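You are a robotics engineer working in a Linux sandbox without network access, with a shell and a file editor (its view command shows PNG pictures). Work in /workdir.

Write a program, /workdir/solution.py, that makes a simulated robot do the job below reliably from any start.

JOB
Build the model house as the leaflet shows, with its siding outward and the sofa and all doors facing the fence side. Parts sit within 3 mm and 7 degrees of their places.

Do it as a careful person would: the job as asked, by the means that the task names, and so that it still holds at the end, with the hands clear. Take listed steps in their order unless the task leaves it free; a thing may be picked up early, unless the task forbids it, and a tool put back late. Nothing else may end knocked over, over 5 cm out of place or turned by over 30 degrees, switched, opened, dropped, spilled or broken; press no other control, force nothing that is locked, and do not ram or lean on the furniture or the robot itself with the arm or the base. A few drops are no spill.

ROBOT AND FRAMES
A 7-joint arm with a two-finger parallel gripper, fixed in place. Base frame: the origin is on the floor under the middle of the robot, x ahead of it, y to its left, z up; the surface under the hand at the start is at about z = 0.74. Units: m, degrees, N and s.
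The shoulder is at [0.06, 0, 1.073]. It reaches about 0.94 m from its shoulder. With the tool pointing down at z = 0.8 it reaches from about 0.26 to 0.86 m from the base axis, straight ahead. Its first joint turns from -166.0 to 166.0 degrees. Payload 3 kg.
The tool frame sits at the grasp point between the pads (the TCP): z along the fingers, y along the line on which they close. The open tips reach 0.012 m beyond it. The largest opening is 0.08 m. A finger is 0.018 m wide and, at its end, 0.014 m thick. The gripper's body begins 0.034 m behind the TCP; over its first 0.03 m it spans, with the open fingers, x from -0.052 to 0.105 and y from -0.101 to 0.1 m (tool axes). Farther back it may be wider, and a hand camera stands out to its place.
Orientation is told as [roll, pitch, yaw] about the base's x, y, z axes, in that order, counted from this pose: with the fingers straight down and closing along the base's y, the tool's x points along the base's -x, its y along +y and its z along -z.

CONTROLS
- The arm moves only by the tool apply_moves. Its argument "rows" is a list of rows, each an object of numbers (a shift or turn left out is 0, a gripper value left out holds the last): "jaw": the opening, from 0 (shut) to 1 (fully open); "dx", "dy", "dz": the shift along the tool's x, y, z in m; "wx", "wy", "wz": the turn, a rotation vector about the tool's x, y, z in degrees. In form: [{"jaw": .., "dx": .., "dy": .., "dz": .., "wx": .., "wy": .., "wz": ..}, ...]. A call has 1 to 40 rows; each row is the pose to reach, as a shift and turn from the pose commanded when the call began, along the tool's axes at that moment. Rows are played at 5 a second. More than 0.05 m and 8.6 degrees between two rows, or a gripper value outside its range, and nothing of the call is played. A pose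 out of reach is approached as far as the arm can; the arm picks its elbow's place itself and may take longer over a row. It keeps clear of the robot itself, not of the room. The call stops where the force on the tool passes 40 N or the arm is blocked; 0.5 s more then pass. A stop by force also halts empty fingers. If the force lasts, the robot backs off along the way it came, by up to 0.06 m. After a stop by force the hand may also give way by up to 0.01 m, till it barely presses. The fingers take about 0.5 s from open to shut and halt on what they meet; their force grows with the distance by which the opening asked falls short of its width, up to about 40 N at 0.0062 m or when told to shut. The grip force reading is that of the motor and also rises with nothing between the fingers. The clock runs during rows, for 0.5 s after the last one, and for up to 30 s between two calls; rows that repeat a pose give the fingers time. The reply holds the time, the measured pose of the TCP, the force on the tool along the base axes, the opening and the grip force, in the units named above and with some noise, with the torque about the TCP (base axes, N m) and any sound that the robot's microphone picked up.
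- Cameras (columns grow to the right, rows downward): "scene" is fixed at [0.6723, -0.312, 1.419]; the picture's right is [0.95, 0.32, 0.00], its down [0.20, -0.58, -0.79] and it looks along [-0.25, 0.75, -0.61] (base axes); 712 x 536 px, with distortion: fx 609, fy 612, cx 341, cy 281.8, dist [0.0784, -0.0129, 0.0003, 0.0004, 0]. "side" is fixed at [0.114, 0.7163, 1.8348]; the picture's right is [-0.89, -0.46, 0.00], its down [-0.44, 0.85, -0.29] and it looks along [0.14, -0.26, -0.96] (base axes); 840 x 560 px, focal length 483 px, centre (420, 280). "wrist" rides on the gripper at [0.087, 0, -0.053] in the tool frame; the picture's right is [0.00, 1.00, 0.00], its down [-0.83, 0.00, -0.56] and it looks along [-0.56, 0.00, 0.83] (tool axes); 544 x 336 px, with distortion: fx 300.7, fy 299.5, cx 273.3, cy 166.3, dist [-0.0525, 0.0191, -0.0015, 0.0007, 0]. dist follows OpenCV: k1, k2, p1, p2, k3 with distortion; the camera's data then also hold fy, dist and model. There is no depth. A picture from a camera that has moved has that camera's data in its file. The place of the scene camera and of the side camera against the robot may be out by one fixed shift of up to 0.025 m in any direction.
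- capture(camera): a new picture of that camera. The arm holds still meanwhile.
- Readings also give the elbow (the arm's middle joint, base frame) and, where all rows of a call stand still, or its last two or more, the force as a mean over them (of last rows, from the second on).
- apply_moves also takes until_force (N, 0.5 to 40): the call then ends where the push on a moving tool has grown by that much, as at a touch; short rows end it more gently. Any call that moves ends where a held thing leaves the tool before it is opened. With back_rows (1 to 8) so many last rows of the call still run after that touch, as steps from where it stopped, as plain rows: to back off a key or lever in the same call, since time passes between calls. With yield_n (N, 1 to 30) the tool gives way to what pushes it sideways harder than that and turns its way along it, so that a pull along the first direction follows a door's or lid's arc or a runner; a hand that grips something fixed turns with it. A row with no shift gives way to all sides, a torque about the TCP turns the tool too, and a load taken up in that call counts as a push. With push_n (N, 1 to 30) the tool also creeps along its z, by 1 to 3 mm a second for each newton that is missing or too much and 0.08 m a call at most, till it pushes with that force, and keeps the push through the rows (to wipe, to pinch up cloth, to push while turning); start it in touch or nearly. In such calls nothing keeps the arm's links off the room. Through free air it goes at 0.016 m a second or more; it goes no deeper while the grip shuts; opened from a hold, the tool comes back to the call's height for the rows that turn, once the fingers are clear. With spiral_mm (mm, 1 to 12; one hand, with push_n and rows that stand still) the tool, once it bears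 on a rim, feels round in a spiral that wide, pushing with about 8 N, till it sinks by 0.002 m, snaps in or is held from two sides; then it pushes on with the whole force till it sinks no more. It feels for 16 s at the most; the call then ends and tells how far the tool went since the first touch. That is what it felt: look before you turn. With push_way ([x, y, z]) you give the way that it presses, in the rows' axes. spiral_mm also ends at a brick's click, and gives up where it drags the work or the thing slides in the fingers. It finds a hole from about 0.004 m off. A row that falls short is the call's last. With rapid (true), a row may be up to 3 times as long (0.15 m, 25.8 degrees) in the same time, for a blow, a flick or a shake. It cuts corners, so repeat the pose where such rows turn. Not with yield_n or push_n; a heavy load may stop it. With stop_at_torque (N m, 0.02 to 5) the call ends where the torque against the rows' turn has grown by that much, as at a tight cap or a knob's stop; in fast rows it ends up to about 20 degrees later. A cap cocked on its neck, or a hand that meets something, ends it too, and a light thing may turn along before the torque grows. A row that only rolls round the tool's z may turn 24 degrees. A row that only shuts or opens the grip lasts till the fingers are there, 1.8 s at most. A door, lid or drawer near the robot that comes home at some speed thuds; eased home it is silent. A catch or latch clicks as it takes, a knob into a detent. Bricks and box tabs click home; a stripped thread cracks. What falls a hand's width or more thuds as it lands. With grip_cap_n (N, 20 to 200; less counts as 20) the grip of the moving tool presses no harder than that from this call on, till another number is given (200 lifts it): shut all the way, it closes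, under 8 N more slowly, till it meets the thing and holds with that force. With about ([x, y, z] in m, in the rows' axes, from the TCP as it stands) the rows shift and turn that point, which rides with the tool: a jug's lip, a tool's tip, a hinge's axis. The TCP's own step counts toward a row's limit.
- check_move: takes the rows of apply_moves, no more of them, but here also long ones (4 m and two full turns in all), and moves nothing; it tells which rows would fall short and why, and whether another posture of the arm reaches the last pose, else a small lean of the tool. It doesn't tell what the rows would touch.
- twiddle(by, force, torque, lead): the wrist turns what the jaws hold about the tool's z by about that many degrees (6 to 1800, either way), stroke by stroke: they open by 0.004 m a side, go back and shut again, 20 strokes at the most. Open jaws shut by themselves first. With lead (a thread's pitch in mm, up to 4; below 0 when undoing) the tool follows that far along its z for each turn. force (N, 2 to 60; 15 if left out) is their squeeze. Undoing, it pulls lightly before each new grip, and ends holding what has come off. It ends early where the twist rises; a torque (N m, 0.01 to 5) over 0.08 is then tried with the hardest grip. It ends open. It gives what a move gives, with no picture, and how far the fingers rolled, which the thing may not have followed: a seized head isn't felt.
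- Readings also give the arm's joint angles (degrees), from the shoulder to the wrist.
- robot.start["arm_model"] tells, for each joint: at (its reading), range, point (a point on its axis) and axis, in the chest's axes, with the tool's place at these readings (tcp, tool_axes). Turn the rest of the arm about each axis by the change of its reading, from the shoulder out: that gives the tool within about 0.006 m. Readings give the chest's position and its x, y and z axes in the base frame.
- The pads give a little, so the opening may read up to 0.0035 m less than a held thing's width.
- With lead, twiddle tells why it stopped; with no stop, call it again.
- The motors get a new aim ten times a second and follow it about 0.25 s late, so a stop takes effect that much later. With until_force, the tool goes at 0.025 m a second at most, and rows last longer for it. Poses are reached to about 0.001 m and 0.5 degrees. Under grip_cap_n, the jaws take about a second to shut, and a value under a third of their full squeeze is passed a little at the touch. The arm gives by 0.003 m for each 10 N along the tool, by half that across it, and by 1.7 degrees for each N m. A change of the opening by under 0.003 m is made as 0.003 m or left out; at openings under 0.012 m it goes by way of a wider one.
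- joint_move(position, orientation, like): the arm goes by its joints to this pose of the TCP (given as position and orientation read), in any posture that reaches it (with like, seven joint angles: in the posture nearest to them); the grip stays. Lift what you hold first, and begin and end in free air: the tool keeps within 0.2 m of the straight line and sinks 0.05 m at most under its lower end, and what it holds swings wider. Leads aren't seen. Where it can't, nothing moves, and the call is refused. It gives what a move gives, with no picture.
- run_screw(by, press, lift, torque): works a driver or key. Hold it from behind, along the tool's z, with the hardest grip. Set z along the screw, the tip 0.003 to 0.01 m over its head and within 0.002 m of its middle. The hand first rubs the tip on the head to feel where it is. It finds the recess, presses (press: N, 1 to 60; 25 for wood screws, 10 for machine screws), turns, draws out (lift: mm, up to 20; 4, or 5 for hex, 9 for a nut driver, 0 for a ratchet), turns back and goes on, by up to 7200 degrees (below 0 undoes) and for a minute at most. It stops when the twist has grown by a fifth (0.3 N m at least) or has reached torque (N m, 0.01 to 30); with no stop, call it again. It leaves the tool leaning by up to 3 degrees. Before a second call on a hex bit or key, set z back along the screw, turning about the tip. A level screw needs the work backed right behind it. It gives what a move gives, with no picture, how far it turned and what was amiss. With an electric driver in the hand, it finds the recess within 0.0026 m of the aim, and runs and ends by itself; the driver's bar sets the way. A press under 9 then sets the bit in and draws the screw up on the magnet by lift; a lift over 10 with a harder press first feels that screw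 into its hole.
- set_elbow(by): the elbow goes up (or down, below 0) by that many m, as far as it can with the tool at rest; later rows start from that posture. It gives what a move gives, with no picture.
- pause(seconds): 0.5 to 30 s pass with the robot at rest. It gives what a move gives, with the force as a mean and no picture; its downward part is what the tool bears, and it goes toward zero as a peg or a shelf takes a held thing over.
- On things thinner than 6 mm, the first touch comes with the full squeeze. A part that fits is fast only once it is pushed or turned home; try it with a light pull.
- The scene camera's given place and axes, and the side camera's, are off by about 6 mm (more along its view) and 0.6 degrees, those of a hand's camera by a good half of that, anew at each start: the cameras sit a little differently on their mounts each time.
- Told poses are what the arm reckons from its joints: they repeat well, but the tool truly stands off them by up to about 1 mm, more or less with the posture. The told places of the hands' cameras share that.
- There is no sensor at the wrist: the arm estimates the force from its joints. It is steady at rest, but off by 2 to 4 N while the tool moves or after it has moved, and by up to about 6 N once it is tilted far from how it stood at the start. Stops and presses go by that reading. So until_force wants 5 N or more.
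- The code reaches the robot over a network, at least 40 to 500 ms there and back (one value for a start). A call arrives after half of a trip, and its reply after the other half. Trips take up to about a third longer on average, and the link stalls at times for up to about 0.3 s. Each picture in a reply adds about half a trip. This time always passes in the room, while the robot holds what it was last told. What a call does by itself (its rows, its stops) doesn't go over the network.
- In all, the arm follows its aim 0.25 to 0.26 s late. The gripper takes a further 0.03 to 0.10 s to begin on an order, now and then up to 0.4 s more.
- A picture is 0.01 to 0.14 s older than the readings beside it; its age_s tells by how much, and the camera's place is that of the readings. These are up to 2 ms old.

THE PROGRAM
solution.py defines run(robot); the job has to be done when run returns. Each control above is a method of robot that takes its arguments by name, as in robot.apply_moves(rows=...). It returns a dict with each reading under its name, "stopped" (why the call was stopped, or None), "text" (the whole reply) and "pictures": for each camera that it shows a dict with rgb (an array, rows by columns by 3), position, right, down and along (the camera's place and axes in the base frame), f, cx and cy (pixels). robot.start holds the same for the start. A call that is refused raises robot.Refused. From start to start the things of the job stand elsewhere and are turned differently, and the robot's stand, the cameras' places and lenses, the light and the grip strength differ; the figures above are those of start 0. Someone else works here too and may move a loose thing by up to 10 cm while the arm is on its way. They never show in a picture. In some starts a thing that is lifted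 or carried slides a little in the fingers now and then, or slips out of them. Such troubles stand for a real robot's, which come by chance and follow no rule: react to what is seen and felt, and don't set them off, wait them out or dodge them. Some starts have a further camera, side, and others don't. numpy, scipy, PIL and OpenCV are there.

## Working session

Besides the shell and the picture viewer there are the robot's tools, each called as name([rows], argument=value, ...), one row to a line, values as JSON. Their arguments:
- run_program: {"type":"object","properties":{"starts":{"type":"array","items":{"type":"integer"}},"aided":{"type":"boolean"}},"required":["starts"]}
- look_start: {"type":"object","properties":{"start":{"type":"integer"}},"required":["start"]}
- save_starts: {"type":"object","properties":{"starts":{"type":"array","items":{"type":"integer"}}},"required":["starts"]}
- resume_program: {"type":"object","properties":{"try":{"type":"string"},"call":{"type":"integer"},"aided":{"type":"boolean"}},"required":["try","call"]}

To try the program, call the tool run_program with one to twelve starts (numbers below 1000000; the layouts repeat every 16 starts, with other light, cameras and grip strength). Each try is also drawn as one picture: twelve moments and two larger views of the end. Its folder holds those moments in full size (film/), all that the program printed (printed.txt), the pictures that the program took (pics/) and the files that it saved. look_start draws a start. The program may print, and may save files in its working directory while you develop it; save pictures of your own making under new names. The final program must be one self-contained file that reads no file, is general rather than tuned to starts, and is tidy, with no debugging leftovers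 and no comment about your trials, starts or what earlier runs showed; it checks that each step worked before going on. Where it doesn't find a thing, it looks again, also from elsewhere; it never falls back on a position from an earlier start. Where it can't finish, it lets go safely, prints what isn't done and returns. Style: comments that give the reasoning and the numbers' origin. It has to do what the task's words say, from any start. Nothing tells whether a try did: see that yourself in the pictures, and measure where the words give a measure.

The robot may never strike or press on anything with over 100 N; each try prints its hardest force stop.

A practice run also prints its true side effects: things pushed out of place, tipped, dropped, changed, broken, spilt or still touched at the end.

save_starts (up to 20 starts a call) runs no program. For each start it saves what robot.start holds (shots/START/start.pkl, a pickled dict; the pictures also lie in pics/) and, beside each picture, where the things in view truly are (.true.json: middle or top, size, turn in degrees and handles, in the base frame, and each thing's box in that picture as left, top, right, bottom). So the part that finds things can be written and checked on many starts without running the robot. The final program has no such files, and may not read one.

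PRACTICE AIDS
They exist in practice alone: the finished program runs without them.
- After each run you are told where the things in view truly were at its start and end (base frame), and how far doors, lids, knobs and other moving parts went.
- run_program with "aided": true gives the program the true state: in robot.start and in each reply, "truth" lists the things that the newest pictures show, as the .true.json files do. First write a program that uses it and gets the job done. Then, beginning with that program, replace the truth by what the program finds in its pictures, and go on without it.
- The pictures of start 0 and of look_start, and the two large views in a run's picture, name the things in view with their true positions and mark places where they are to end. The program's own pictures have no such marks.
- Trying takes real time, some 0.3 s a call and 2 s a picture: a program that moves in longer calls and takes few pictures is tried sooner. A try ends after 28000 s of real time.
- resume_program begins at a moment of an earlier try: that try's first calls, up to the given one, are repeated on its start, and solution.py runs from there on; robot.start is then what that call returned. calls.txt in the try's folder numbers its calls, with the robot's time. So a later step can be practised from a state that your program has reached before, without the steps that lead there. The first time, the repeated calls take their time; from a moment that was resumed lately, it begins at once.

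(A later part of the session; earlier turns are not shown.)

```bash
cd /workdir; ls; wc -l src/*.py dev/*.py
```

```text
dev
lay.py
pics
runs
shots
solution.py
src
start0
   198 src/a_geom.py
   272 src/b_kit.py
   273 src/c_view.py
   119 src/d_find.py
   175 src/e_arm.py
   189 src/f_plan.py
    77 src/g_move.py
   194 src/h_survey.py
   191 src/i_build.py
    13 dev/build.py
    13 dev/crop.py
    24 dev/data.py
    39 dev/explib.py
    72 dev/geo.py
    20 dev/hooks.py
    17 dev/mont.py
    12 dev/st.py
    22 dev/x_exp1.py
    58 dev/x_log.py
     7 dev/x_resume.py
    24 dev/x_survey.py
  2009 total
```

```bash
cd /workdir; cat src/a_geom.py src/b_kit.py
```

```text
import functools
import itertools

import cv2
import numpy as np
from scipy import ndimage
from scipy.spatial import ConvexHull
from scipy.spatial.transform import Rotation

MM = 1e-3
X, Y, Z = np.eye(3)


# ---------------------------------------------------------------- poses
# A pose is a 4 x 4 matrix; lengths are in m and angles in degrees.

def pose(p=(0, 0, 0), rot=np.eye(3)):
    out = np.eye(4)
    out[:3, :3], out[:3, 3] = rot, p
    return out


def shift(x=0.0, y=0.0, z=0.0):
    return pose((x, y, z))


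def turn(axis, degrees):
    return pose(rot=cv2.Rodrigues(unit(axis) * np.radians(degrees))[0])


def flat(x, y, z, yaw):
    return shift(x, y, z) @ turn(Z, yaw)


def inv(a):
    return pose(-a[:3, :3].T @ a[:3, 3], a[:3, :3].T)


def apply(a, points):
    return np.asarray(points, float) @ a[:3, :3].T + a[:3, 3]


def unit(v):
    v = np.asarray(v, float)
    return v / np.maximum(np.linalg.norm(v, axis=-1, keepdims=True), 1e-12)


def yaw_of(a):
    return np.degrees(np.arctan2(a[1, 0], a[0, 0]))


def wrap(degrees, period=360.0):
    return (degrees + period / 2) % period - period / 2


def step_of(a):
    """A pose as six numbers: its shift and its rotation vector (radians)."""
    return np.r_[a[:3, 3], Rotation.from_matrix(a[:3, :3]).as_rotvec()]


def from_step(six):
    return pose(six[:3], cv2.Rodrigues(np.array(six[3:], float))[0])


def apart(a, b):
    """Distance and angle between two poses."""
    six = step_of(inv(a) @ b)
    return np.linalg.norm(six[:3]), np.degrees(np.linalg.norm(six[3:]))


def raised(a, height):
    return shift(z=height) @ a


# ---------------------------------------------------------------- shapes

def box(x, y, z):
    """The corners of a box; a single number is a width about zero."""
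    spans = [(-s / 2, s / 2) if np.isscalar(s) else s for s in (x, y, z)]
    return np.array(list(itertools.product(*spans)), float)


def rect(cx, cy, wide, deep, z):
    return np.array([(cx + i * wide / 2, cy + j * deep / 2, z)
                     for i, j in ((-1, -1), (1, -1), (1, 1), (-1, 1))])


def circle(cx, cy, diameter, z, n=32):
    a = np.arange(n) * 2 * np.pi / n
    return np.c_[cx + diameter / 2 * np.cos(a), cy + diameter / 2 * np.sin(a), np.full(n, z)]


def drum(diameter, z0, z1, n=32):
    return np.r_[circle(0, 0, diameter, z0, n), circle(0, 0, diameter, z1, n)]


def facets(corners):
    """The hull of some points and the distinct planes (n, d) that bound it."""
    hull = ConvexHull(corners)
    _, first, which = np.unique(np.round(hull.equations, 5) + 0.0, axis=0,
                                return_index=True, return_inverse=True)
    return hull, hull.equations[first], which.ravel()


class Shape:
    """What a thing looks like and what room it takes, given in mm.

    It is made of convex solids, which hide things and collide, of edges, which
    are looked for in pictures, and of spots whose paint is known.
    """
    EDGE_STEP = 1.0
    halo = 0.5 * MM   # how much larger it counts where it may hide another thing

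    def __init__(self):
        self.solids, self.corners, self._lines, self._spots = [], [], [], []

    def line(self, a, b, n1, n2=None, bevel=0.0, rim_only=False):
        """An edge between faces with these normals; rim_only: seen as an outline alone."""
        self._lines.append((np.array(a, float), np.array(b, float), unit(n1),
                            unit(n1 if n2 is None else n2), bevel, rim_only))

    def loop(self, points, normal):
        for a, b in zip(points, np.roll(points, -1, axis=0)):
            self.line(a, b, normal)

    def spots(self, points, normal, paint):
        self._spots += [(p, normal, paint) for p in np.reshape(points, (-1, 3))]

    def solid(self, corners, paint=None, bevel=0.0, edges=True, step=5.0):
        """edges: True, False, or a test of an edge's two ends."""
        corners = np.asarray(corners, float)
        hull, planes, which = facets(corners)
        self.solids.append(planes * [1, 1, 1, MM])
        self.corners.append(corners[hull.vertices] * MM)
        for i, beside in enumerate(hull.neighbors if edges else ()):
            for k, j in enumerate(beside):
                if which[i] < which[j]:
                    a, b = corners[np.delete(hull.simplices[i], k)]
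                    n1, n2 = planes[which[i], :3], planes[which[j], :3]
                    if edges is True or edges(a, b):
                        self.line(a, b, n1, n2, bevel, rim_only=n1 @ n2 > 0.9)
        for i, plane in enumerate(planes if paint else ()):
            face = corners[np.unique(hull.simplices[which == i])]
            area = sum(np.linalg.norm(np.cross(*(t[1:] - t[0]))) / 2
                       for t in corners[hull.simplices[which == i]])
            count = int(np.clip(round(area / step ** 2), 1, 40))
            mix = np.random.default_rng(i).dirichlet(np.full(len(face), 0.6), count)
            self.spots(0.75 * mix @ face + 0.25 * face.mean(0), plane[:3], paint)
        return self

    def finish(self):
        """Turns the edges into samples, each on the axis of its edge's rounding."""
        rows = []
        for index, (a, b, n1, n2, bevel, rim_only) in enumerate(self._lines):
            length = np.linalg.norm(b - a)
            n = max(1, int(round(length / self.EDGE_STEP)))
            inward = -bevel * (n1 + n2) / (1 + n1 @ n2)
            for s in (np.arange(n) + 0.5) / n:
                rows.append(np.r_[(a + s * (b - a) + inward) * MM, (b - a) / length, n1, n2,
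                                  bevel * MM, rim_only, index])
        rows = np.reshape(rows, (-1, 15))
        self.points, self.along, self.n1, self.n2 = np.split(rows[:, :12], 4, axis=1)
        self.bevel, self.rim_only, self.line_of = rows[:, 12], rows[:, 13] > 0, rows[:, 14].astype(int)
        self.sharp = self.points + (self.n1 + self.n2) * (
            self.bevel / (1 + (self.n1 * self.n2).sum(1)))[:, None]
        # Golden-ratio ranks: any leading share of them is spread evenly along an edge.
        self.rank = np.arange(len(rows)) * 0.6180339887 % 1
        self.spot_points = np.reshape([s[0] for s in self._spots], (-1, 3)) * MM
        self.spot_normals = np.reshape([s[1] for s in self._spots], (-1, 3)).astype(float)
        self.spot_paints = np.array([s[2] for s in self._spots])
        every = np.concatenate(self.corners)
        self.hull = every[ConvexHull(every).vertices]
        self.low, self.high = every.min(0), every.max(0)
        self.middle = (self.low + self.high) / 2
        self.radius = np.linalg.norm(every - self.middle, axis=1).max()
        return self

    def hides(self, eye, points, grow):
        """Which sight lines from the eye to the points pass through a solid (own frame)."""
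        out = np.zeros(len(points), bool)
        rays = points - eye
        reach = np.clip(rays @ (self.middle - eye) / (rays * rays).sum(1), 0, 1)
        near = np.flatnonzero(np.linalg.norm(eye + reach[:, None] * rays - self.middle, axis=1)
                              < self.radius + abs(grow))
        if len(near):
            rays = rays[near]
            for planes in self.solids:
                start = planes[:, :3] @ eye + planes[:, 3] - grow
                rate = rays @ planes[:, :3].T
                at = -start / np.where(np.abs(rate) < 1e-12, 1e-12, rate)
                enter = np.where(rate < 0, at, 0).max(1)
                leave = np.where(rate >= 0, at, 1).min(1)
                out[near] |= np.maximum(enter, 0) < np.minimum(leave, 1)
        return out

    def clearance(self, points):
        """How far points (own frame) are outside; a lower bound that is exact over faces."""
        return np.min([(points @ p[:, :3].T + p[:, 3]).max(1) for p in self.solids], axis=0)
# ---------------------------------------------------------------- the kit
# All sizes are in mm, measured once on close pictures of the parts. A part's frame has z up,
# its origin in the middle of the face it rests on when built in, and its front (siding, door,
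# seat) toward -y. The base's origin is the middle of its lawn, with the fence side toward -y.

HOUSE_X, HOUSE_Y = -75.0, 35.0
WALL_HIGH, TAB_DEEP = 62.0, 8.0


def above(z):
    return lambda a, b: max(a[2], b[2]) > z + 0.01


def on_front(s, y, cx, wide, z0, z1, paint=None):
    """A painted rectangle on a face that looks toward -y."""
    s.loop(np.array([(cx - wide / 2, y, z0), (cx + wide / 2, y, z0),
                     (cx + wide / 2, y, z1), (cx - wide / 2, y, z1)]), -Y)
    if paint:
        s.spots([(cx + i * wide, y, z0 + k * (z1 - z0))
                 for i in (-0.25, 0, 0.25) for k in (0.25, 0.5, 0.75)], -Y, paint)


def make_base():
    s = Shape().solid(box(330, 210, (-20, 0)), edges=lambda a, b: min(a[2], b[2]) > -1)
    hx, hy = HOUSE_X, HOUSE_Y
    for opening in [(hx, hy - 45, 95.8, 6.7), (hx, hy + 45, 95.8, 6.7),
                    (hx - 63, hy, 6.7, 72.8), (hx + 63, hy, 6.7, 72.8),
                    (-122, -88, 51.2, 5.7), (-28, -88, 51.2, 5.7),
                    (40, 45, 49.2, 67.2), (124, -45, 23.2, 29.2), (-93, 43, 45.2, 21.2)]:
        s.loop(rect(*opening, 0), Z)
    for ring in [(124, 52, 51.2), (124, 52, 64.3), (-41, 49, 19.2)]:
        s.loop(circle(*ring, 0, 48), Z)
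    for x, y in ((hx - 8, -14), (hx + 8, -14), (18, 11), (62, 11)):   # path and driveway
        s.line((x, -105, 0), (x, y, 0), Z)
    s.spots([(x, y, 0) for x in (-155, -110, -40, 5, 80, 155) for y in (-70, -40)], Z, "green")
    s.spots([(x, y, 0) for x in (-155, 5, 80) for y in (10, 50, 95)], Z, "green")
    s.spots([(x, y, 0) for x in (-120, -95, -70, -45) for y in (10, 68)], Z, "wood")
    s.spots([(40, y, 0) for y in (-85, -55, -25, -5)], Z, "grey")
    return s.finish()


RACK_WALL_SLOTS = [(0, y) for y in (-67.5, -22.5, 22.5, 67.5)]
RACK_FENCE_SLOTS = [(x, 135.5) for x in (-45, 45)]


def make_rack(loaded=False):
    """Its origin lies on its top, midway between the two middle wall slots."""
    s = Shape().solid(box(176, (-89, 157), (-18, 0)), edges=above(-18))
    s.spots([(x, y, 0) for x in (-80, -68, 68, 80) for y in range(-80, 100, 30)], Z, "slate")
    s.spots([(x, y, 0) for x in (-70, -25, 25, 70) for y in (110, 150)], Z, "slate")
    for _, y in RACK_WALL_SLOTS if loaded else ():
        s.solid(box(96, (y - 3, y + 3), (0, WALL_HIGH)), edges=lambda a, b: a[0] != b[0] and a[2] > 0)
        s.spots([(x, y, WALL_HIGH) for x in range(-42, 43, 12)], Z, "wood")
    return s.finish()


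def make_leaflet():
    """A board that leans back from its foot, with all the room under it counted as solid."""
    lean = turn(X, 60)
    face = apply(lean, rect(0, 155, 424, 310, 0)) + 2 * Z
    s = Shape().solid(np.r_[face, face * [1, 1, 0], rect(0, 90, 424, 180, 0)], edges=False)
    s.loop(face, lean[:3, 2])
    s.loop(apply(lean, rect(102, 45.5, 108, 69, 0)) + 2 * Z, lean[:3, 2])   # the view from above
    printed = {"green": [(60, 27), (90, 27), (132, 20), (150, 40), (-62, 38), (-85, 22)],
               "red": [(60, 48), (60, 68), (90, 48), (90, 68), (-120, 72), (-105, 68)],
               "paper": [(x, y) for x in (-185, -25, 25, 185) for y in (25, 60)]}
    for paint, places in printed.items():
        s.spots(apply(lean, [(x, y, 0) for x, y in places]) + 2 * Z, lean[:3, 2], paint)
    return s.finish()


def make_wall(long, windows, door=False, peg=False):
    s = Shape().solid(box(long, 6, (0, WALL_HIGH)))
    s.solid(box(long - 24, 6, (-TAB_DEEP, 0)), edges=False)
    for x in windows:
        on_front(s, -3, x, 22.5, 22.5, 47.5, "glass")
    if door:
        on_front(s, -3, 0, 19, 0, 45, "door")
    if peg:
        s.solid(drum(5, WALL_HIGH, WALL_HIGH + 7.5, 12), edges=False)
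    along = np.linspace(-long / 2 + 5, long / 2 - 5, 9)
    s.spots([(x, -3, z) for x in along for z in (52, 57)], -Y, "yellow")
    s.spots([(x, -3, z) for x in along[[0, 1, 2, 6, 7, 8]] for z in (8, 15)], -Y, "yellow")
    s.spots([(x, 3, z) for x in along for z in (15, 35, 55)], Y, "wood")
    s.spots([(x, 0, WALL_HIGH) for x in along], Z, "wood")
    for side in (-1, 1):
        s.spots([(side * long / 2, 0, z) for z in (10, 25, 40, 55)], side * X, "wood")
    return s.finish()


def make_fence():
    s = Shape().solid(box(76, 4.5, (0, 5)), "white", bevel=0.4)
    for x in range(-35, 36, 10):
        s.solid(box((x - 3, x + 3), 4.5, (5, 28)), "white", bevel=0.6, edges=above(5), step=8)
    s.solid(box(70, 3, (16, 20)), edges=False)
    s.solid(box(50, 4.5, (-TAB_DEEP, 0)), edges=False)
    return s.finish()


def make_sofa():
    s = Shape().solid(box(44, 20, (0, 13)), "blue", bevel=1, edges=lambda a, b: min(a[2], b[2]) < 1 or max(a[1], b[1]) < 0)
    s.solid(box(44, (4, 10), (13, 26)), "blue", bevel=1.5, edges=above(13))
    for x in ((-22, -17), (17, 22)):
        s.solid(box(x, (-10, 4), (13, 19)), "blue", bevel=1.2, edges=lambda a, b: max(a[2], b[2]) > 14 and min(a[1], b[1]) < 0)
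    return s.finish()


def make_heater():
    s = Shape().solid(np.r_[drum(18, 0, 39), circle(0, 0, 16.5, 41), circle(0, 0, 13, 42)], edges=False)
    for a, b in zip(circle(0, 0, 18, 0), np.roll(circle(0, 0, 18, 0), 1, axis=0)):
        out = unit(a + b)
        s.line(a, b, out, -Z, bevel=1, rim_only=True)
        s.line(a + 42 * Z, b + 42 * Z, out, Z, bevel=3.5, rim_only=True)
        s.line(a + Z, a + 39 * Z, out, apply(turn(Z, 360 / 32), out), rim_only=True)
    for z in (10, 20, 30):
        for p in circle(0, 0, 18, z, 8):
            s.spots(p, unit(p * [1, 1, 0]), "steel")
    s.spots(circle(0, 0, 11, 42, 6), Z, "steel")
    return s.solid(drum(6, 42, 47, 16), edges=above(42)).finish()


def make_attic():
    s = Shape().solid(box(140, 100, (0, 8)), "wood", step=12)
    s.solid(box(50, 12, (8, 26)), "wood", bevel=0.8, step=8)
    for x in (-63, 63):
        s.loop(circle(x, 0, 6.6, 8, 16), Z)
    return s.finish()


ROOF_RIDGE, ROOF_EAVE = 44.0, 2.0
CHIMNEY_X = 52.0


def make_house_roof():
    def slope(y):
        return ROOF_RIDGE - abs(y) * (ROOF_RIDGE - ROOF_EAVE) / 56

    ends = [(x, y, slope(y)) for x in (-75, 75) for y in (-56, 0, 56)]
    s = Shape().solid(np.r_[rect(0, 0, 150, 112, 0), ends], "red", step=12,
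                      edges=lambda a, b: a[1] != 0 or b[1] != 0)
    s.solid(box((-43, 27), 12, (slope(6), 56)), "red", bevel=0.8, edges=above(slope(6)), step=8)
    half = 7.6
    for side in (-1, 1):
        normal = (0, side * (ROOF_RIDGE - ROOF_EAVE), 56)
        rim = [(CHIMNEY_X + i * half, side * j * half, slope(j * half))
               for i, j in ((-1, 0), (-1, 1), (1, 1), (1, 0))]
        for a, b in zip(rim, rim[1:]):
            s.line(a, b, normal)
    return s.finish()


def make_chimney():
    s = Shape().solid(box(14, 14, (0, 39)), "brick", bevel=0.5, edges=lambda a, b: min(a[2], b[2]) < 1)
    return s.solid(box(17, 17, (39, 43)), "dark", bevel=0.5).finish()


def make_garage():
    s = Shape().solid(box(48, 66, (0, 44)))
    s.loop(rect(0, 0, 38, 56, 44), Z)
    on_front(s, -33, 0, 38, 4, 36, "grey")
    for side in (-1, 1):
        s.spots([(side * 24, y, z) for y in (-24, -8, 8, 24) for z in (10, 22, 34)], side * X, "yellow")
        s.spots([(side * 21.5, y, 44) for y in (-24, -8, 8, 24)], Z, "yellow")
        s.spots([(x, side * 30.5, 44) for x in (-15, 0, 15)], Z, "yellow")
    s.spots([(x, 33, z) for x in (-10, 0, 10) for z in (12, 20, 28)], Y, "yellow")
    s.spots([(x, y, 44) for x in (-10, 10) for y in (-18, 0, 18)], Z, "yellow")
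    return s.finish()


def make_garage_roof():
    s = Shape().solid(box(54, 72, (0, 9)), "dark", bevel=0.5, step=10)
    return s.solid(box(37, 55, (-8, 0)), edges=False).finish()


def make_pool():
    s = Shape().solid(drum(50, 0, 20, 48))
    s.loop(circle(0, 0, 45, 20, 48), Z)
    s.spots(np.r_[circle(0, 0, 34, 20, 12), circle(0, 0, 16, 20, 6)], Z, "water")
    return s.finish()


def make_doghouse():
    ridge = [(0, -14, 30), (0, 14, 30)]
    s = Shape().solid(np.r_[box(22, 28, (0, 20)), ridge], bevel=0.6)
    s.spots([(x, -14, z) for x in (-3, 0, 3) for z in (6, 9, 12)], -Y, "hole")
    s.spots([(x, 14, z) for x in (-3, 0, 3) for z in (6, 9, 12)], Y, "orange")
    for side in (-1, 1):
        s.spots([(side * 11, y, z) for y in (-9, 0, 9) for z in (6, 14)], side * X, "orange")
        s.spots([(side * x, y, 30 - x * 10 / 11) for x in (3, 7) for y in (-9, 0, 9)],
                unit((side * 10, 0, 11)), "orange")
    return s.finish()


def make_finger(side):
    """In the tool's axes, with its pad's face at y = 0."""
    s, mirror = Shape(), np.array([1, side, 1])
    s.solid(box(18, (0, 14.6), (-5, 12)) * mirror, edges=False)
    s.solid(np.r_[box(18, (9, 16), (-5, -4)), box(21, (17, 27), (-34, -19))] * mirror, edges=False)
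    s.line(mirror * (9, 9.35, -3), mirror * (9, 9.35, 7), X)      # dark pad against white finger
    s.line(mirror * (9, 1, 10.15), mirror * (9, 8, 10.15), X)     # the pad's tip, rounded off
    s.line(mirror * (7, 8.55, -5.1), mirror * (-7, 8.55, -5.1), -Z)   # the pad's back
    s.halo = 2 * MM
    return s.finish()


def kind(shape, paints, period, grips=()):
    """Tells a shape what a search for it and a grasp on it have to know.

    paints: what to look for; period: the turn about z after which it is the same (0: round);
    grips: boxes with the axes along which the jaws may close on them.
    """
    shape.paints, shape.period, shape.grips = paints, period, grips
    shape.likes = [turn(Z, a) for a in np.arange(0, 360, period or 15)]
    return shape


def wall_kind(long, windows, **features):
    return kind(make_wall(long, windows, **features), ("yellow", "wood"), 360,
                [(box(long, 6, (0, WALL_HIGH)), "y"), (box(long - 24, 6, (-TAB_DEEP, WALL_HIGH)), "z")])


BASE = kind(make_base(), ("green",), 360)
RACK, FULL_RACK = kind(make_rack(), ("slate",), 360), kind(make_rack(loaded=True), ("slate",), 360)
LEAFLET = make_leaflet()
LOOSE = {   # the large and plain ones first: each one found narrows the search for the rest
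    "house roof": kind(make_house_roof(), ("red",), 360, [(box((-43, 27), 12, (40, 56)), "y")]),
    "attic floor": kind(make_attic(), ("wood",), 180, [(box(50, 12, (8, 26)), "xy")]),
    "garage": kind(make_garage(), ("yellow",), 360, [(box(48, 66, (0, 44)), "xy")]),
    "garage roof": kind(make_garage_roof(), ("dark",), 180, [(box(54, 72, (0, 9)), "xy")]),
    "pool": kind(make_pool(), ("water",), 0, [(box(6, 50, (0, 20)), "y")]),
    "sofa": kind(make_sofa(), ("blue",), 360, [(box(44, 20, (0, 19)), "x"), (box(44, 20, (0, 17)), "y")]),
    "doghouse": kind(make_doghouse(), ("orange",), 360, [(box(22, 28, (0, 20)), "x"), (box(20, 28, (0, 24)), "y")]),
    "chimney": kind(make_chimney(), ("brick", "dark"), 90, [(box(17, 17, (39, 43)), "y")]),
    "heater": kind(make_heater(), ("steel",), 0, [(box(6, 18, (0, 39)), "y")]),
}
WALLS = {"end wall": wall_kind(96, [0], peg=True), "door wall": wall_kind(119, [-37, 37], door=True),
         "window wall": wall_kind(119, [-37, 0, 37])}
FENCE = kind(make_fence(), ("white",), 180, [(box(76, 4.5, (0, 28)), "xy")])
KINDS = {**LOOSE, **WALLS, "fence": FENCE}


class Step:
    """A part's place (mm, degrees) in the frame of what carries it.

    entries: how far above its place the part is when it first has to fit into something.
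    """

    def __init__(self, name, part, carrier, place, entries):
        self.name, self.shape, self.carrier = name, KINDS[part], carrier
        self.place = flat(*np.multiply(place[:3], MM), place[3])
        self.entries = np.multiply(entries, MM)


# The leaflet's steps 2 to 8. Within a step the lower part comes first, to leave the hand room.
RECESS = 5.0
STEPS = [
    Step("sofa", "sofa", "base", (-93, 43, -RECESS, 0), [RECESS]),
    Step("heater", "heater", "base", (-41, 49, -RECESS, 0), [RECESS]),
    Step("left wall", "end wall", "base", (HOUSE_X - 63, HOUSE_Y, 0, -90), [TAB_DEEP]),
    Step("right wall", "end wall", "base", (HOUSE_X + 63, HOUSE_Y, 0, 90), [TAB_DEEP]),
    Step("door wall", "door wall", "base", (HOUSE_X, HOUSE_Y - 45, 0, 0), [WALL_HIGH, TAB_DEEP]),
    Step("window wall", "window wall", "base", (HOUSE_X, HOUSE_Y + 45, 0, 180), [WALL_HIGH, TAB_DEEP]),
    Step("garage", "garage", "base", (40, 45, -RECESS, 0), [RECESS]),
    Step("attic floor", "attic floor", "base", (HOUSE_X, HOUSE_Y, WALL_HIGH, 0), [7.5]),
    Step("garage roof", "garage roof", "garage", (0, 0, 44, 0), [8]),
    Step("house roof", "house roof", "attic floor", (0, 0, 8, 0), [18]),
    Step("pool", "pool", "base", (124, 52, -RECESS, 0), [RECESS]),
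    Step("doghouse", "doghouse", "base", (124, -45, -RECESS, 0), [RECESS]),
    Step("chimney", "chimney", "house roof", (CHIMNEY_X, 0, 26, 0), [18]),
    Step("right fence", "fence", "base", (-28, -88, 0, 0), [TAB_DEEP]),
    Step("left fence", "fence", "base", (-122, -88, 0, 0), [TAB_DEEP]),
]
```

```bash
cd /workdir; cat src/c_view.py src/d_find.py
```

```text
# ---------------------------------------------------------------- pictures

# The hand camera's told place in the tool frame (columns: right, down, along).
# Its true place differs at each start and is measured, see Sight.mount.
TOLD_MOUNT = pose((0.0868, 0, -0.0531)) @ turn(Y, -34.19) @ turn(Z, 90)
MOUNT_LEEWAY = (3, 3, 3, 0.4, 0.4, 0.4)   # mm and degrees, as the robot's data sheet says
FULL_OPENING = 0.08
FINGER_ROW = 245   # the fingers never reach above this row of the picture


# Each paint against the bare table: log(red / green), log(blue / green) and log(brightness),
# then the spread of the three over lit and shaded faces.
PAINTS = {
    "green": (-0.33, -0.49, -0.45, 0.09, 0.10, 0.45), "wood": (0.19, -0.33, -0.45, 0.05, 0.07, 0.55),
    "yellow": (0.07, -0.50, -0.30, 0.045, 0.11, 0.70), "blue": (-0.33, 0.46, -0.90, 0.17, 0.14, 0.55),
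    "brick": (0.20, -0.16, -0.80, 0.06, 0.06, 0.40), "dark": (0.00, 0.04, -0.98, 0.07, 0.07, 0.28),
    "slate": (-0.03, 0.06, -0.60, 0.04, 0.04, 0.28), "hole": (0.20, -0.10, -1.80, 0.20, 0.20, 0.45),
    "orange": (0.59, -0.70, -0.60, 0.13, 0.20, 0.45), "red": (0.63, -0.06, -1.05, 0.16, 0.09, 0.55),
    "door": (1.15, -0.02, -0.80, 0.28, 0.14, 0.60), "glass": (-0.24, 0.21, -0.55, 0.10, 0.09, 0.60),
    "water": (-0.80, 0.30, -0.35, 0.28, 0.10, 0.45), "steel": (-0.02, 0.035, -0.42, 0.028, 0.028, 0.28),
    "white": (0.00, 0.02, -0.10, 0.04, 0.04, 0.45), "grey": (-0.01, 0.015, -0.25, 0.05, 0.06, 0.45),
    "paper": (0.00, 0.02, 0.40, 0.05, 0.05, 0.30),
}


class Body:
    """A shape at a pose: in the base frame, or in the tool frame while it is held."""

    def __init__(self, name, shape, at, held=False):
        self.name, self.shape, self.at, self.held = name, shape, at, held

    def moved(self, at, held=None):
        return Body(self.name, self.shape, at, self.held if held is None else held)


FINGER, OTHER_FINGER = make_finger(1), make_finger(-1)


def fingers(opening):
    return [Body("fingers", FINGER, shift(y=opening / 2), held=True),
            Body("fingers", OTHER_FINGER, shift(y=-opening / 2), held=True)]


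class View:
    """One picture, with the pose of the tool and the jaws' opening when it was taken."""

    def __init__(self, picture, opening=0.08):
        self.rgb = picture["rgb"].astype(np.float32)
        self.smooth = cv2.GaussianBlur(self.rgb, (0, 0), 0.6)
        self.focal = np.array([picture["f"], picture.get("fy", picture["f"])])
        self.centre = np.array([picture["cx"], picture["cy"]])
        self.dist = np.array(picture.get("dist", np.zeros(5)), float)
        axes = np.c_[picture["right"], picture["down"], picture["along"]]
        self.told = pose(picture["position"], Rotation.from_matrix(axes).as_matrix())
        self.tool = self.told @ inv(TOLD_MOUNT)
        self.opening = opening
        self.size = np.array(self.rgb.shape[1::-1])
        red, green, blue = cv2.split(np.log(self.smooth + 6))
        self.tint = np.dstack([red - green, blue - green, (red + green + blue) / 3])
        self._ridges = {}

    def ridges(self, slack):
        """For eight directions, how surely an edge across it lies within slack pixels."""
        if slack not in self._ridges:
            level = cv2.blur(self.smooth.mean(2), (7, 7))[..., None] + 40
            gx, gy = (cv2.Sobel(self.smooth, -1, i, 1 - i) / 8 * 100 / level for i in (1, 0))
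            steps = np.array([np.linalg.norm(gx * np.cos(a) + gy * np.sin(a), axis=2)
                              for a in np.arange(8) * np.pi / 8])
            steps = np.maximum(steps - 1.5 * np.roll(steps, 4, axis=0) - 1, 0)
            disc = cv2.getStructuringElement(cv2.MORPH_ELLIPSE, (2 * slack - 1,) * 2)
            self._ridges[slack] = np.array([
                cv2.GaussianBlur(cv2.dilate(s / (s + 2), disc), (0, 0), 0.6 * slack) for s in steps], np.float16)
        return self._ridges[slack]

    def pixels(self, points):
        """Projects points given in the camera's frame; also tells which fall in the picture."""
        depth = np.maximum(points[:, 2], 1e-3)
        x, y = np.clip(points[:, 0] / depth, -2, 2), np.clip(points[:, 1] / depth, -2, 2)
        k1, k2, p1, p2, k3 = self.dist
        r2 = x * x + y * y
        gain = 1 + r2 * (k1 + r2 * (k2 + r2 * k3))
        uv = np.c_[x * gain + 2 * p1 * x * y + p2 * (r2 + 2 * x * x),
                   y * gain + 2 * p2 * x * y + p1 * (r2 + 2 * y * y)] * self.focal + self.centre
        return uv, (points[:, 2] > 0.02) & (r2 < 1.6) & ((uv > 2) & (uv < self.size - 3)).all(1)


def sample(image, uv):
    """Bilinear values of an image at pixel positions of any array shape."""
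    spots = np.ascontiguousarray(uv, np.float32).reshape(-1, 2)
    count = len(spots)
    spots = np.r_[spots, np.zeros((-count % 512 + 512, 2), np.float32)].reshape(-1, 512, 2)
    values = cv2.remap(image, spots, None, cv2.INTER_LINEAR, borderMode=cv2.BORDER_REPLICATE)
    return values.reshape(-1, *image.shape[2:])[:count].reshape(uv.shape[:-1] + image.shape[2:])


def find_edges(view, uv, normal, reach):
    """Looks along each normal for a step in colour; gives its offset (px) and strength."""
    offsets = np.arange(-reach - 2.0, reach + 2.01, 0.5)
    tangent = normal[:, ::-1] * [-1, 1]
    grid = uv[:, None] + offsets[:, None] * normal[:, None]
    profile = sum(sample(view.smooth, grid + side * tangent[:, None]) for side in (-1, 0, 1)) / 3
    slope = np.linalg.norm(profile[:, 2:] - profile[:, :-2], axis=2)
    slope = slope / (profile[:, 1:-1].mean((1, 2))[:, None] + 40) * 100
    offsets = offsets[1:-1]
    peak = np.zeros_like(slope, bool)
    peak[:, 1:-1] = (slope[:, 1:-1] >= slope[:, :-2]) & (slope[:, 1:-1] > slope[:, 2:])
    # Of several steps the nearer one wins unless the other is much stronger.
    merit = peak * np.sqrt(slope) * np.exp(-0.5 * (offsets / (0.7 * reach)) ** 2)
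    best = np.clip(merit.argmax(1), 1, len(offsets) - 2)
    rows = np.arange(len(uv))
    left, mid, right = (slope[rows, best + k] for k in (-1, 0, 1))
    fine = 0.25 * (left - right) / np.minimum(left - 2 * mid + right, -1e-6)
    return offsets[best] + np.clip(fine, -0.25, 0.25), mid * peak[rows, best]


class Sight:
    """Lays shapes over pictures and fits their poses to the edges seen."""
    WEAKEST = 2.5   # a step of this strength just stands out from the grain

    def __init__(self):
        self.mount = TOLD_MOUNT.copy()
        self.table_tint = np.zeros(3)

    def in_camera(self, view, body):
        return inv(self.mount) @ (body.at if body.held else inv(view.tool) @ body.at)

    def unhidden(self, view, points, body, others):
        """Which of these points of a body (camera frame) no finger or other body covers."""
        free = np.ones(len(points), bool)
        for other in [body, *others, *fingers(view.opening)]:
            if other is body or other.name != body.name:
                back = inv(self.in_camera(view, other))
                # Other things count a little larger, to keep their outlines out of the search.
                grow = -0.25 * MM if other is body else other.shape.halo
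                free &= ~other.shape.hides(back[:3, 3], apply(back, points), grow)
        return free

    def outline(self, view, body, others, spacing=3.0):
        """Visible edge samples: indices, camera points, pixels and normals in the picture."""
        shape, at = body.shape, self.in_camera(view, body)
        rays = unit(shape.points - inv(at)[:3, 3])
        f1, f2 = -(rays * shape.n1).sum(1), -(rays * shape.n2).sum(1)
        rim = (f1 > 0) != (f2 > 0)
        depth = np.maximum(shape.points @ at[2, :3] + at[2, 3], 0.02)
        across = np.cross(rays, shape.along)
        length = np.linalg.norm(across, axis=1) * shape.EDGE_STEP * MM * view.focal[0] / depth
        # An inner edge of a face seen at a grazing angle melts into that face's other edge.
        keep = (rim | ((np.minimum(f1, f2) > 0.1) & ~shape.rim_only)) & (shape.rank < length / spacing)
        index = np.flatnonzero(keep)
        out = unit(shape.n1[index] + shape.n2[index])
        across = unit(across[index])
        across *= np.where((across * out).sum(1) < 0, -1, 1)[:, None]
        own = shape.points[index] + shape.bevel[index, None] * np.where(rim[index, None], across, out)
        points = apply(at, own)
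        uv, good = view.pixels(points)
        good[good] = self.unhidden(view, apply(at, shape.sharp[index[good]]), body, others)
        index, points, uv = index[good], points[good], uv[good]
        ahead = view.pixels(points + shape.along[index] @ at[:3, :3].T * 0.1 * MM)[0]
        return index, points, uv, unit(ahead - uv)[:, ::-1] * [-1, 1]

    def measure(self, view, body, others, reach, spacing=3.0):
        """Edge offsets (px), their weights, and their slopes by a small move in the camera frame."""
        index, points, uv, normal = self.outline(view, body, others, spacing)
        offset, strength = find_edges(view, uv, normal, reach)
        weight = np.clip((strength - self.WEAKEST) / (3 * self.WEAKEST), 0, 1)
        by_shift = np.c_[normal, -(normal * points[:, :2]).sum(1) / points[:, 2]]
        by_shift *= view.focal[0] / points[:, 2:]
        return index, offset, weight, np.c_[by_shift, np.cross(points, by_shift)]

    def fit(self, views, body, others, leeway, reaches=(5, 3, 2), calibrate=False, known=()):
        """Moves a body onto its edges in the views; with calibrate, the camera's mount too.

        leeway: how far it may be from where it stands, in mm along and degrees about the axes
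        of its parent frame. Returns the moved body and the spread of its pose, in the same units.
        """
        scale = np.tile([MM] * 3 + [np.radians(1)] * 3, 2)
        leeway = np.r_[leeway, MOUNT_LEEWAY if calibrate else np.full(6, 1e-4)]
        moved = np.zeros(12)
        for reach in reaches:
            for _ in range(6):
                pivot = pose(apply(body.at, body.shape.middle))
                lhs, rhs = np.diag(leeway ** -2.0), -moved / leeway ** 2
                for view, thing in itertools.product(views, [body, *known]):
                    index, offset, weight, slope = self.measure(view, thing, others, reach)
                    weight = weight / (1 + (offset / (0.35 * reach)) ** 2) ** 2 / 0.4 ** 2
                    # The samples of one edge share its error, which is larger on a rounded edge.
                    shared = (0.1 * MM + 0.25 * thing.shape.bevel[index]) * np.linalg.norm(slope[:, :3], axis=1)
                    line = thing.shape.line_of[index]
                    weight = weight / (1 + (shared ** 2 + 0.1 ** 2) * np.bincount(line, weight)[line])
                    by_body = slope @ carry_over(self.in_camera(view, body.moved(pivot)))
                    rows = np.c_[by_body * (thing is body), -slope] * scale
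                    lhs += rows.T @ (rows * weight[:, None])
                    rhs += rows.T @ (weight * offset)
                step = np.linalg.solve(lhs, rhs)
                moved += step
                body = body.moved(pivot @ from_step((step * scale)[:6]) @ inv(pivot) @ body.at)
                if calibrate:
                    self.mount = self.mount @ from_step((step * scale)[6:])
                if np.abs(step).max() < 0.025 * reach:
                    break
        return body, np.sqrt(np.diag(np.linalg.inv(lhs)))[:6]

    def take_white(self, views):
        """The table is the commonest plain grey; its tint stands for the light and the camera."""
        tints = np.concatenate([v.tint[:FINGER_ROW:4, ::4].reshape(-1, 3) for v in views])
        for width in (0.25, 0.08):
            plain = (np.abs(tints - self.table_tint)[:, :2] < width).all(1) & (tints[:, 2] > np.log(45))
            self.table_tint = np.median(tints[plain], axis=0)

    def likeness(self, tints, paints):
        """From 0 to 1: how well tints (last axis) match a paint, or a row of paints."""
        known = np.array([PAINTS[p] for p in np.atleast_1d(paints)], np.float32).reshape(-1, 6)
        off = (tints - self.table_tint.astype(np.float32) - known[:, :3]) / known[:, 3:]
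        return np.exp(-0.25 * (off * off).sum(-1))

    def spots_in_view(self, view, body, others):
        """Camera points and paints of the spots that the camera has a fair look at."""
        shape, at = body.shape, self.in_camera(view, body)
        points = apply(at, shape.spot_points)
        good = view.pixels(points)[1] & ((unit(points) * (shape.spot_normals @ at[:3, :3].T)).sum(1) < -0.25)
        good[good] = self.unhidden(view, points[good], body, others)
        return points[good], shape.spot_paints[good]

    def paint_match(self, views, body, others):
        """The likeness of each spot in view, and the spots' paints."""
        seen = [(view, *self.spots_in_view(view, body, others)) for view in views]
        return (np.concatenate([self.likeness(sample(v.tint, v.pixels(points)[0]), paints)
                                for v, points, paints in seen]),
                np.concatenate([paints for _, _, paints in seen]))

    def quality(self, views, body, others):
        """The shares of its edges and of its paint that are where they should be."""
        found = [self.measure(view, body, others, 2) for view in views]
        edges = np.concatenate([weight * np.exp(-offset ** 2 / 2) for _, offset, weight, _ in found])
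        paint, _ = self.paint_match(views, body, others)
        return edges.sum() / (len(edges) + 10), (paint.sum() + 1) / (len(paint) + 2)

    def search(self, views, body, others, starts, span, step, axes=(X, Y), keep=3):
        """Slides the body about each starting pose, along two axes; gives the best poses."""
        line = np.arange(-int(span / step), int(span / step) + 1) * step
        grid = (line[:, None, None] * axes[0] + line[:, None] * axes[1]).reshape(-1, 3)
        found = []
        for start in starts:
            trial, sums = body.moved(start), np.zeros((4, len(grid)))
            for view in views:
                distance = np.linalg.norm(apply(self.in_camera(view, trial), body.shape.middle))
                slack = int(np.clip(0.5 * step * view.focal[0] / distance + 0.7, 1, 8))
                moves = grid @ self.in_camera(view, body.moved(np.eye(4)))[:3, :3].T
                _, edge_points, _, normal = self.outline(view, trial, others, spacing=1.5 + 2.5 * slack)
                spot_points, paints = self.spots_in_view(view, trial, others)
                points = np.r_[edge_points, spot_points]
                uv, inside = view.pixels((moves[:, None] + points).reshape(-1, 3))
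                u, v = np.round(uv * inside[:, None]).astype(int).T.reshape(2, len(grid), len(points))
                inside, n = inside.reshape(u.shape), len(edge_points)
                way = np.round(np.arctan2(normal[:, 1], normal[:, 0]) * 8 / np.pi).astype(int) % 8
                edges = view.ridges(slack)[way, v[:, :n], u[:, :n]] * inside[:, :n].astype(float)
                paint = self.likeness(view.tint[v[:, n:], u[:, n:]], paints) * inside[:, n:]
                sums += [edges.sum(1), inside[:, :n].sum(1), paint.sum(1), inside[:, n:].sum(1)]
            score = sums[0] / (sums[1] + 6) + (sums[2] + 0.5) / (sums[3] + 2)
            found.append((score.max(), pose(grid[score.argmax()]) @ start))
        best = []
        for _, at in sorted(found, key=lambda f: -f[0]):
            if len(best) < keep and all(apart(at, b)[0] > 2.5 * step or apart(at, b)[1] > 25 for b in best):
                best.append(at)
        return best


def carry_over(a):
    """Takes a small move (shift, turn) given in a pose's own frame to its parent frame."""
    out = np.zeros((6, 6))
    out[:3, :3] = out[3:, 3:] = a[:3, :3]
    out[:3, 3:] = np.cross(a[:3, 3], a[:3, :3].T).T
    return out
# ---------------------------------------------------------------- finding things

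RESTING = (5, 5, 0.8, 0.25, 0.25, 6)   # leeway of a thing that stands on something level
CELL = 4 * MM


def grid_step(shape):
    return float(np.clip(shape.radius / 14, 1.5 * MM, 10 * MM))


def turned_about_middle(shape, at, axis, angles):
    pivot = pose(apply(at, shape.middle))
    return [pivot @ turn(axis, angle) @ inv(pivot) @ at for angle in angles]


def turn_step(shape):
    """An angle that moves the shape's rim by a little more than a step of the search."""
    return np.degrees(1.6 * grid_step(shape) / shape.radius)


class Finder(Sight):
    """Finds shapes in pictures: first by their paint, then by their edges."""

    def patches(self, view, paints):
        if paints == ("steel",):
            # Grey on the grey table: a patch that is darker and bluer than a plain table round it.
            tint = view.tint - self.table_tint.astype(np.float32)
            own, around = cv2.GaussianBlur(tint, (0, 0), 2), cv2.medianBlur(
                np.clip(tint * 100 + 128, 0, 255).astype(np.uint8), 41) / np.float32(100) - 1.28
            odd = np.clip((own - around) @ [-10, 10, -1.5], 0, 1)
            return (odd * (np.abs(own) < (0.1, 0.1, 0.9)).all(2)
                    * (np.abs(around) < (0.04, 0.04, 0.55)).all(2)).astype(np.float32)
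        return np.max([self.likeness(view.tint, paint) for paint in paints], axis=0)

    def covered(self, view, bodies):
        """The pixels that these bodies or the fingers take up."""
        mask = np.zeros(view.rgb.shape[:2], np.uint8)
        mask[FINGER_ROW:] = 1
        for body in bodies:
            for corners in body.shape.corners:
                points = apply(self.in_camera(view, body), corners)
                if points[:, 2].min() > 0.03:
                    cv2.fillConvexPoly(mask, cv2.convexHull(view.pixels(points)[0].astype(np.int32)), 1)
        return cv2.dilate(mask, np.ones((5, 5), np.uint8)).astype(np.float32)

    def from_above(self, views, images, centre, span, height, others=()):
        """Cells of a level plane, and the mean of what the images show there beside the others."""
        line = np.arange(-span, span, CELL)
        cells = np.stack(np.meshgrid(centre[0] + line, centre[1] + line, [height]), -1).reshape(-1, 3)
        total, looks = np.zeros((2, len(cells)))
        for view, image in zip(views, images):
            uv, inside = view.pixels(apply(inv(view.tool @ self.mount), cells))
            inside[inside] = sample(self.covered(view, others), uv[inside]) < 0.5
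            total[inside] += sample(image, uv[inside])
            looks += inside
        return cells, (total / (looks + 0.6)).reshape(len(line), -1)

    def table_outline(self, views, centre, height):
        """A flat shape round the largest stretch of plain table grey."""
        plain = [(np.abs(cv2.blur(v.tint, (7, 7)) - self.table_tint) < (0.03, 0.035, 0.55)).all(2)
                 for v in views]
        cells, level = self.from_above(views, [p.astype(np.float32) for p in plain], centre, 0.8, height)
        labels, _ = ndimage.label(ndimage.binary_opening(level > 0.55, iterations=2))
        sizes = np.bincount(labels.ravel())[1:]
        top = cells[np.isin(labels.ravel(), 1 + np.flatnonzero(sizes > 0.15 * sizes.max()))]
        top = top[ConvexHull(top[:, :2]).vertices] / MM
        return Shape().solid(np.r_[top, top - 30 * Z], edges=False).finish()

    def seeds(self, views, shape, height, centre, span, others):
        """Places where all views that look there see a patch of its paint, the best first."""
        patches = [self.patches(view, shape.paints) for view in views]
        cells, level = self.from_above(views, patches, centre, span, height, others)
        width = np.sort(shape.high - shape.low)[1] / CELL
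        level = ndimage.gaussian_filter(level, width / 4)
        # A small thing is a patch on its own, not a piece of a large one.
        level = level - 0.7 * ndimage.gaussian_filter(level, width)
        peaks = np.flatnonzero((level == ndimage.maximum_filter(level, max(width, 5))) & (level > 0.02))
        return cells[peaks[np.argsort(-level.ravel()[peaks])]]

    def best_views(self, views, point, count):
        """The nearest views that have a point well inside their picture."""
        ranked = []
        for view in views:
            own = apply(inv(view.tool @ self.mount), [point])
            (u, v), inside = (a[0] for a in view.pixels(own))
            edge = min(u, view.size[0] - u, v, FINGER_ROW + 40 - v)
            if inside and edge > 0:
                ranked.append((np.linalg.norm(own) + 0.3 * max(0, 1 - edge / 60), view))
        return [view for _, view in sorted(ranked, key=lambda r: r[0])[:count]]

    def locate(self, views, body, others, starts, span, leeway=RESTING, axes=(X, Y)):
        """Searches about these poses and fits the best; gives Findings, the best first."""
        shape, step, out = body.shape, grid_step(body.shape), []
        for at in self.search(views, body, others, starts, span, step, axes):
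            if step > 2.5 * MM:
                near = turned_about_middle(shape, at, np.cross(*axes), np.linspace(-1, 1, 9) * turn_step(shape))
                at = self.search(views, body, others, near, 1.6 * step, step / 4, axes, keep=1)[0]
            fitted, _ = self.fit(views, body.moved(at), others, leeway, (4, 2))
            out.append(Finding(fitted, *self.quality(views, fitted, others)))
        return sorted(out, key=lambda f: -f.merit)

    def either_way(self, views, body, others):
        """A standing body fitted as it is and turned round, the better Finding first."""
        both = []
        for at in (body.at, body.at @ turn(Z, 180)):
            both += self.locate(views, body, others, [at], 2 * grid_step(body.shape) + 0.1 * body.shape.radius)[:1]
        return sorted(both, key=lambda f: -f.merit)

    def standing_near(self, views, body, others, floor, point, span):
        """The best Finding of a body that stands upright near a point, turned any way."""
        shape = body.shape
        start = shift(point[0], point[1], floor - shape.low[2]) @ pose(-shape.middle * [1, 1, 0])
        starts = turned_about_middle(shape, start, Z, np.arange(0, shape.period + 1e-3, turn_step(shape)))
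        return self.locate(views, body, others, starts, span)[0]


class Finding:
    def __init__(self, body, edges, paint):
        self.body, self.edges, self.paint, self.merit = body, edges, paint, edges + paint
```

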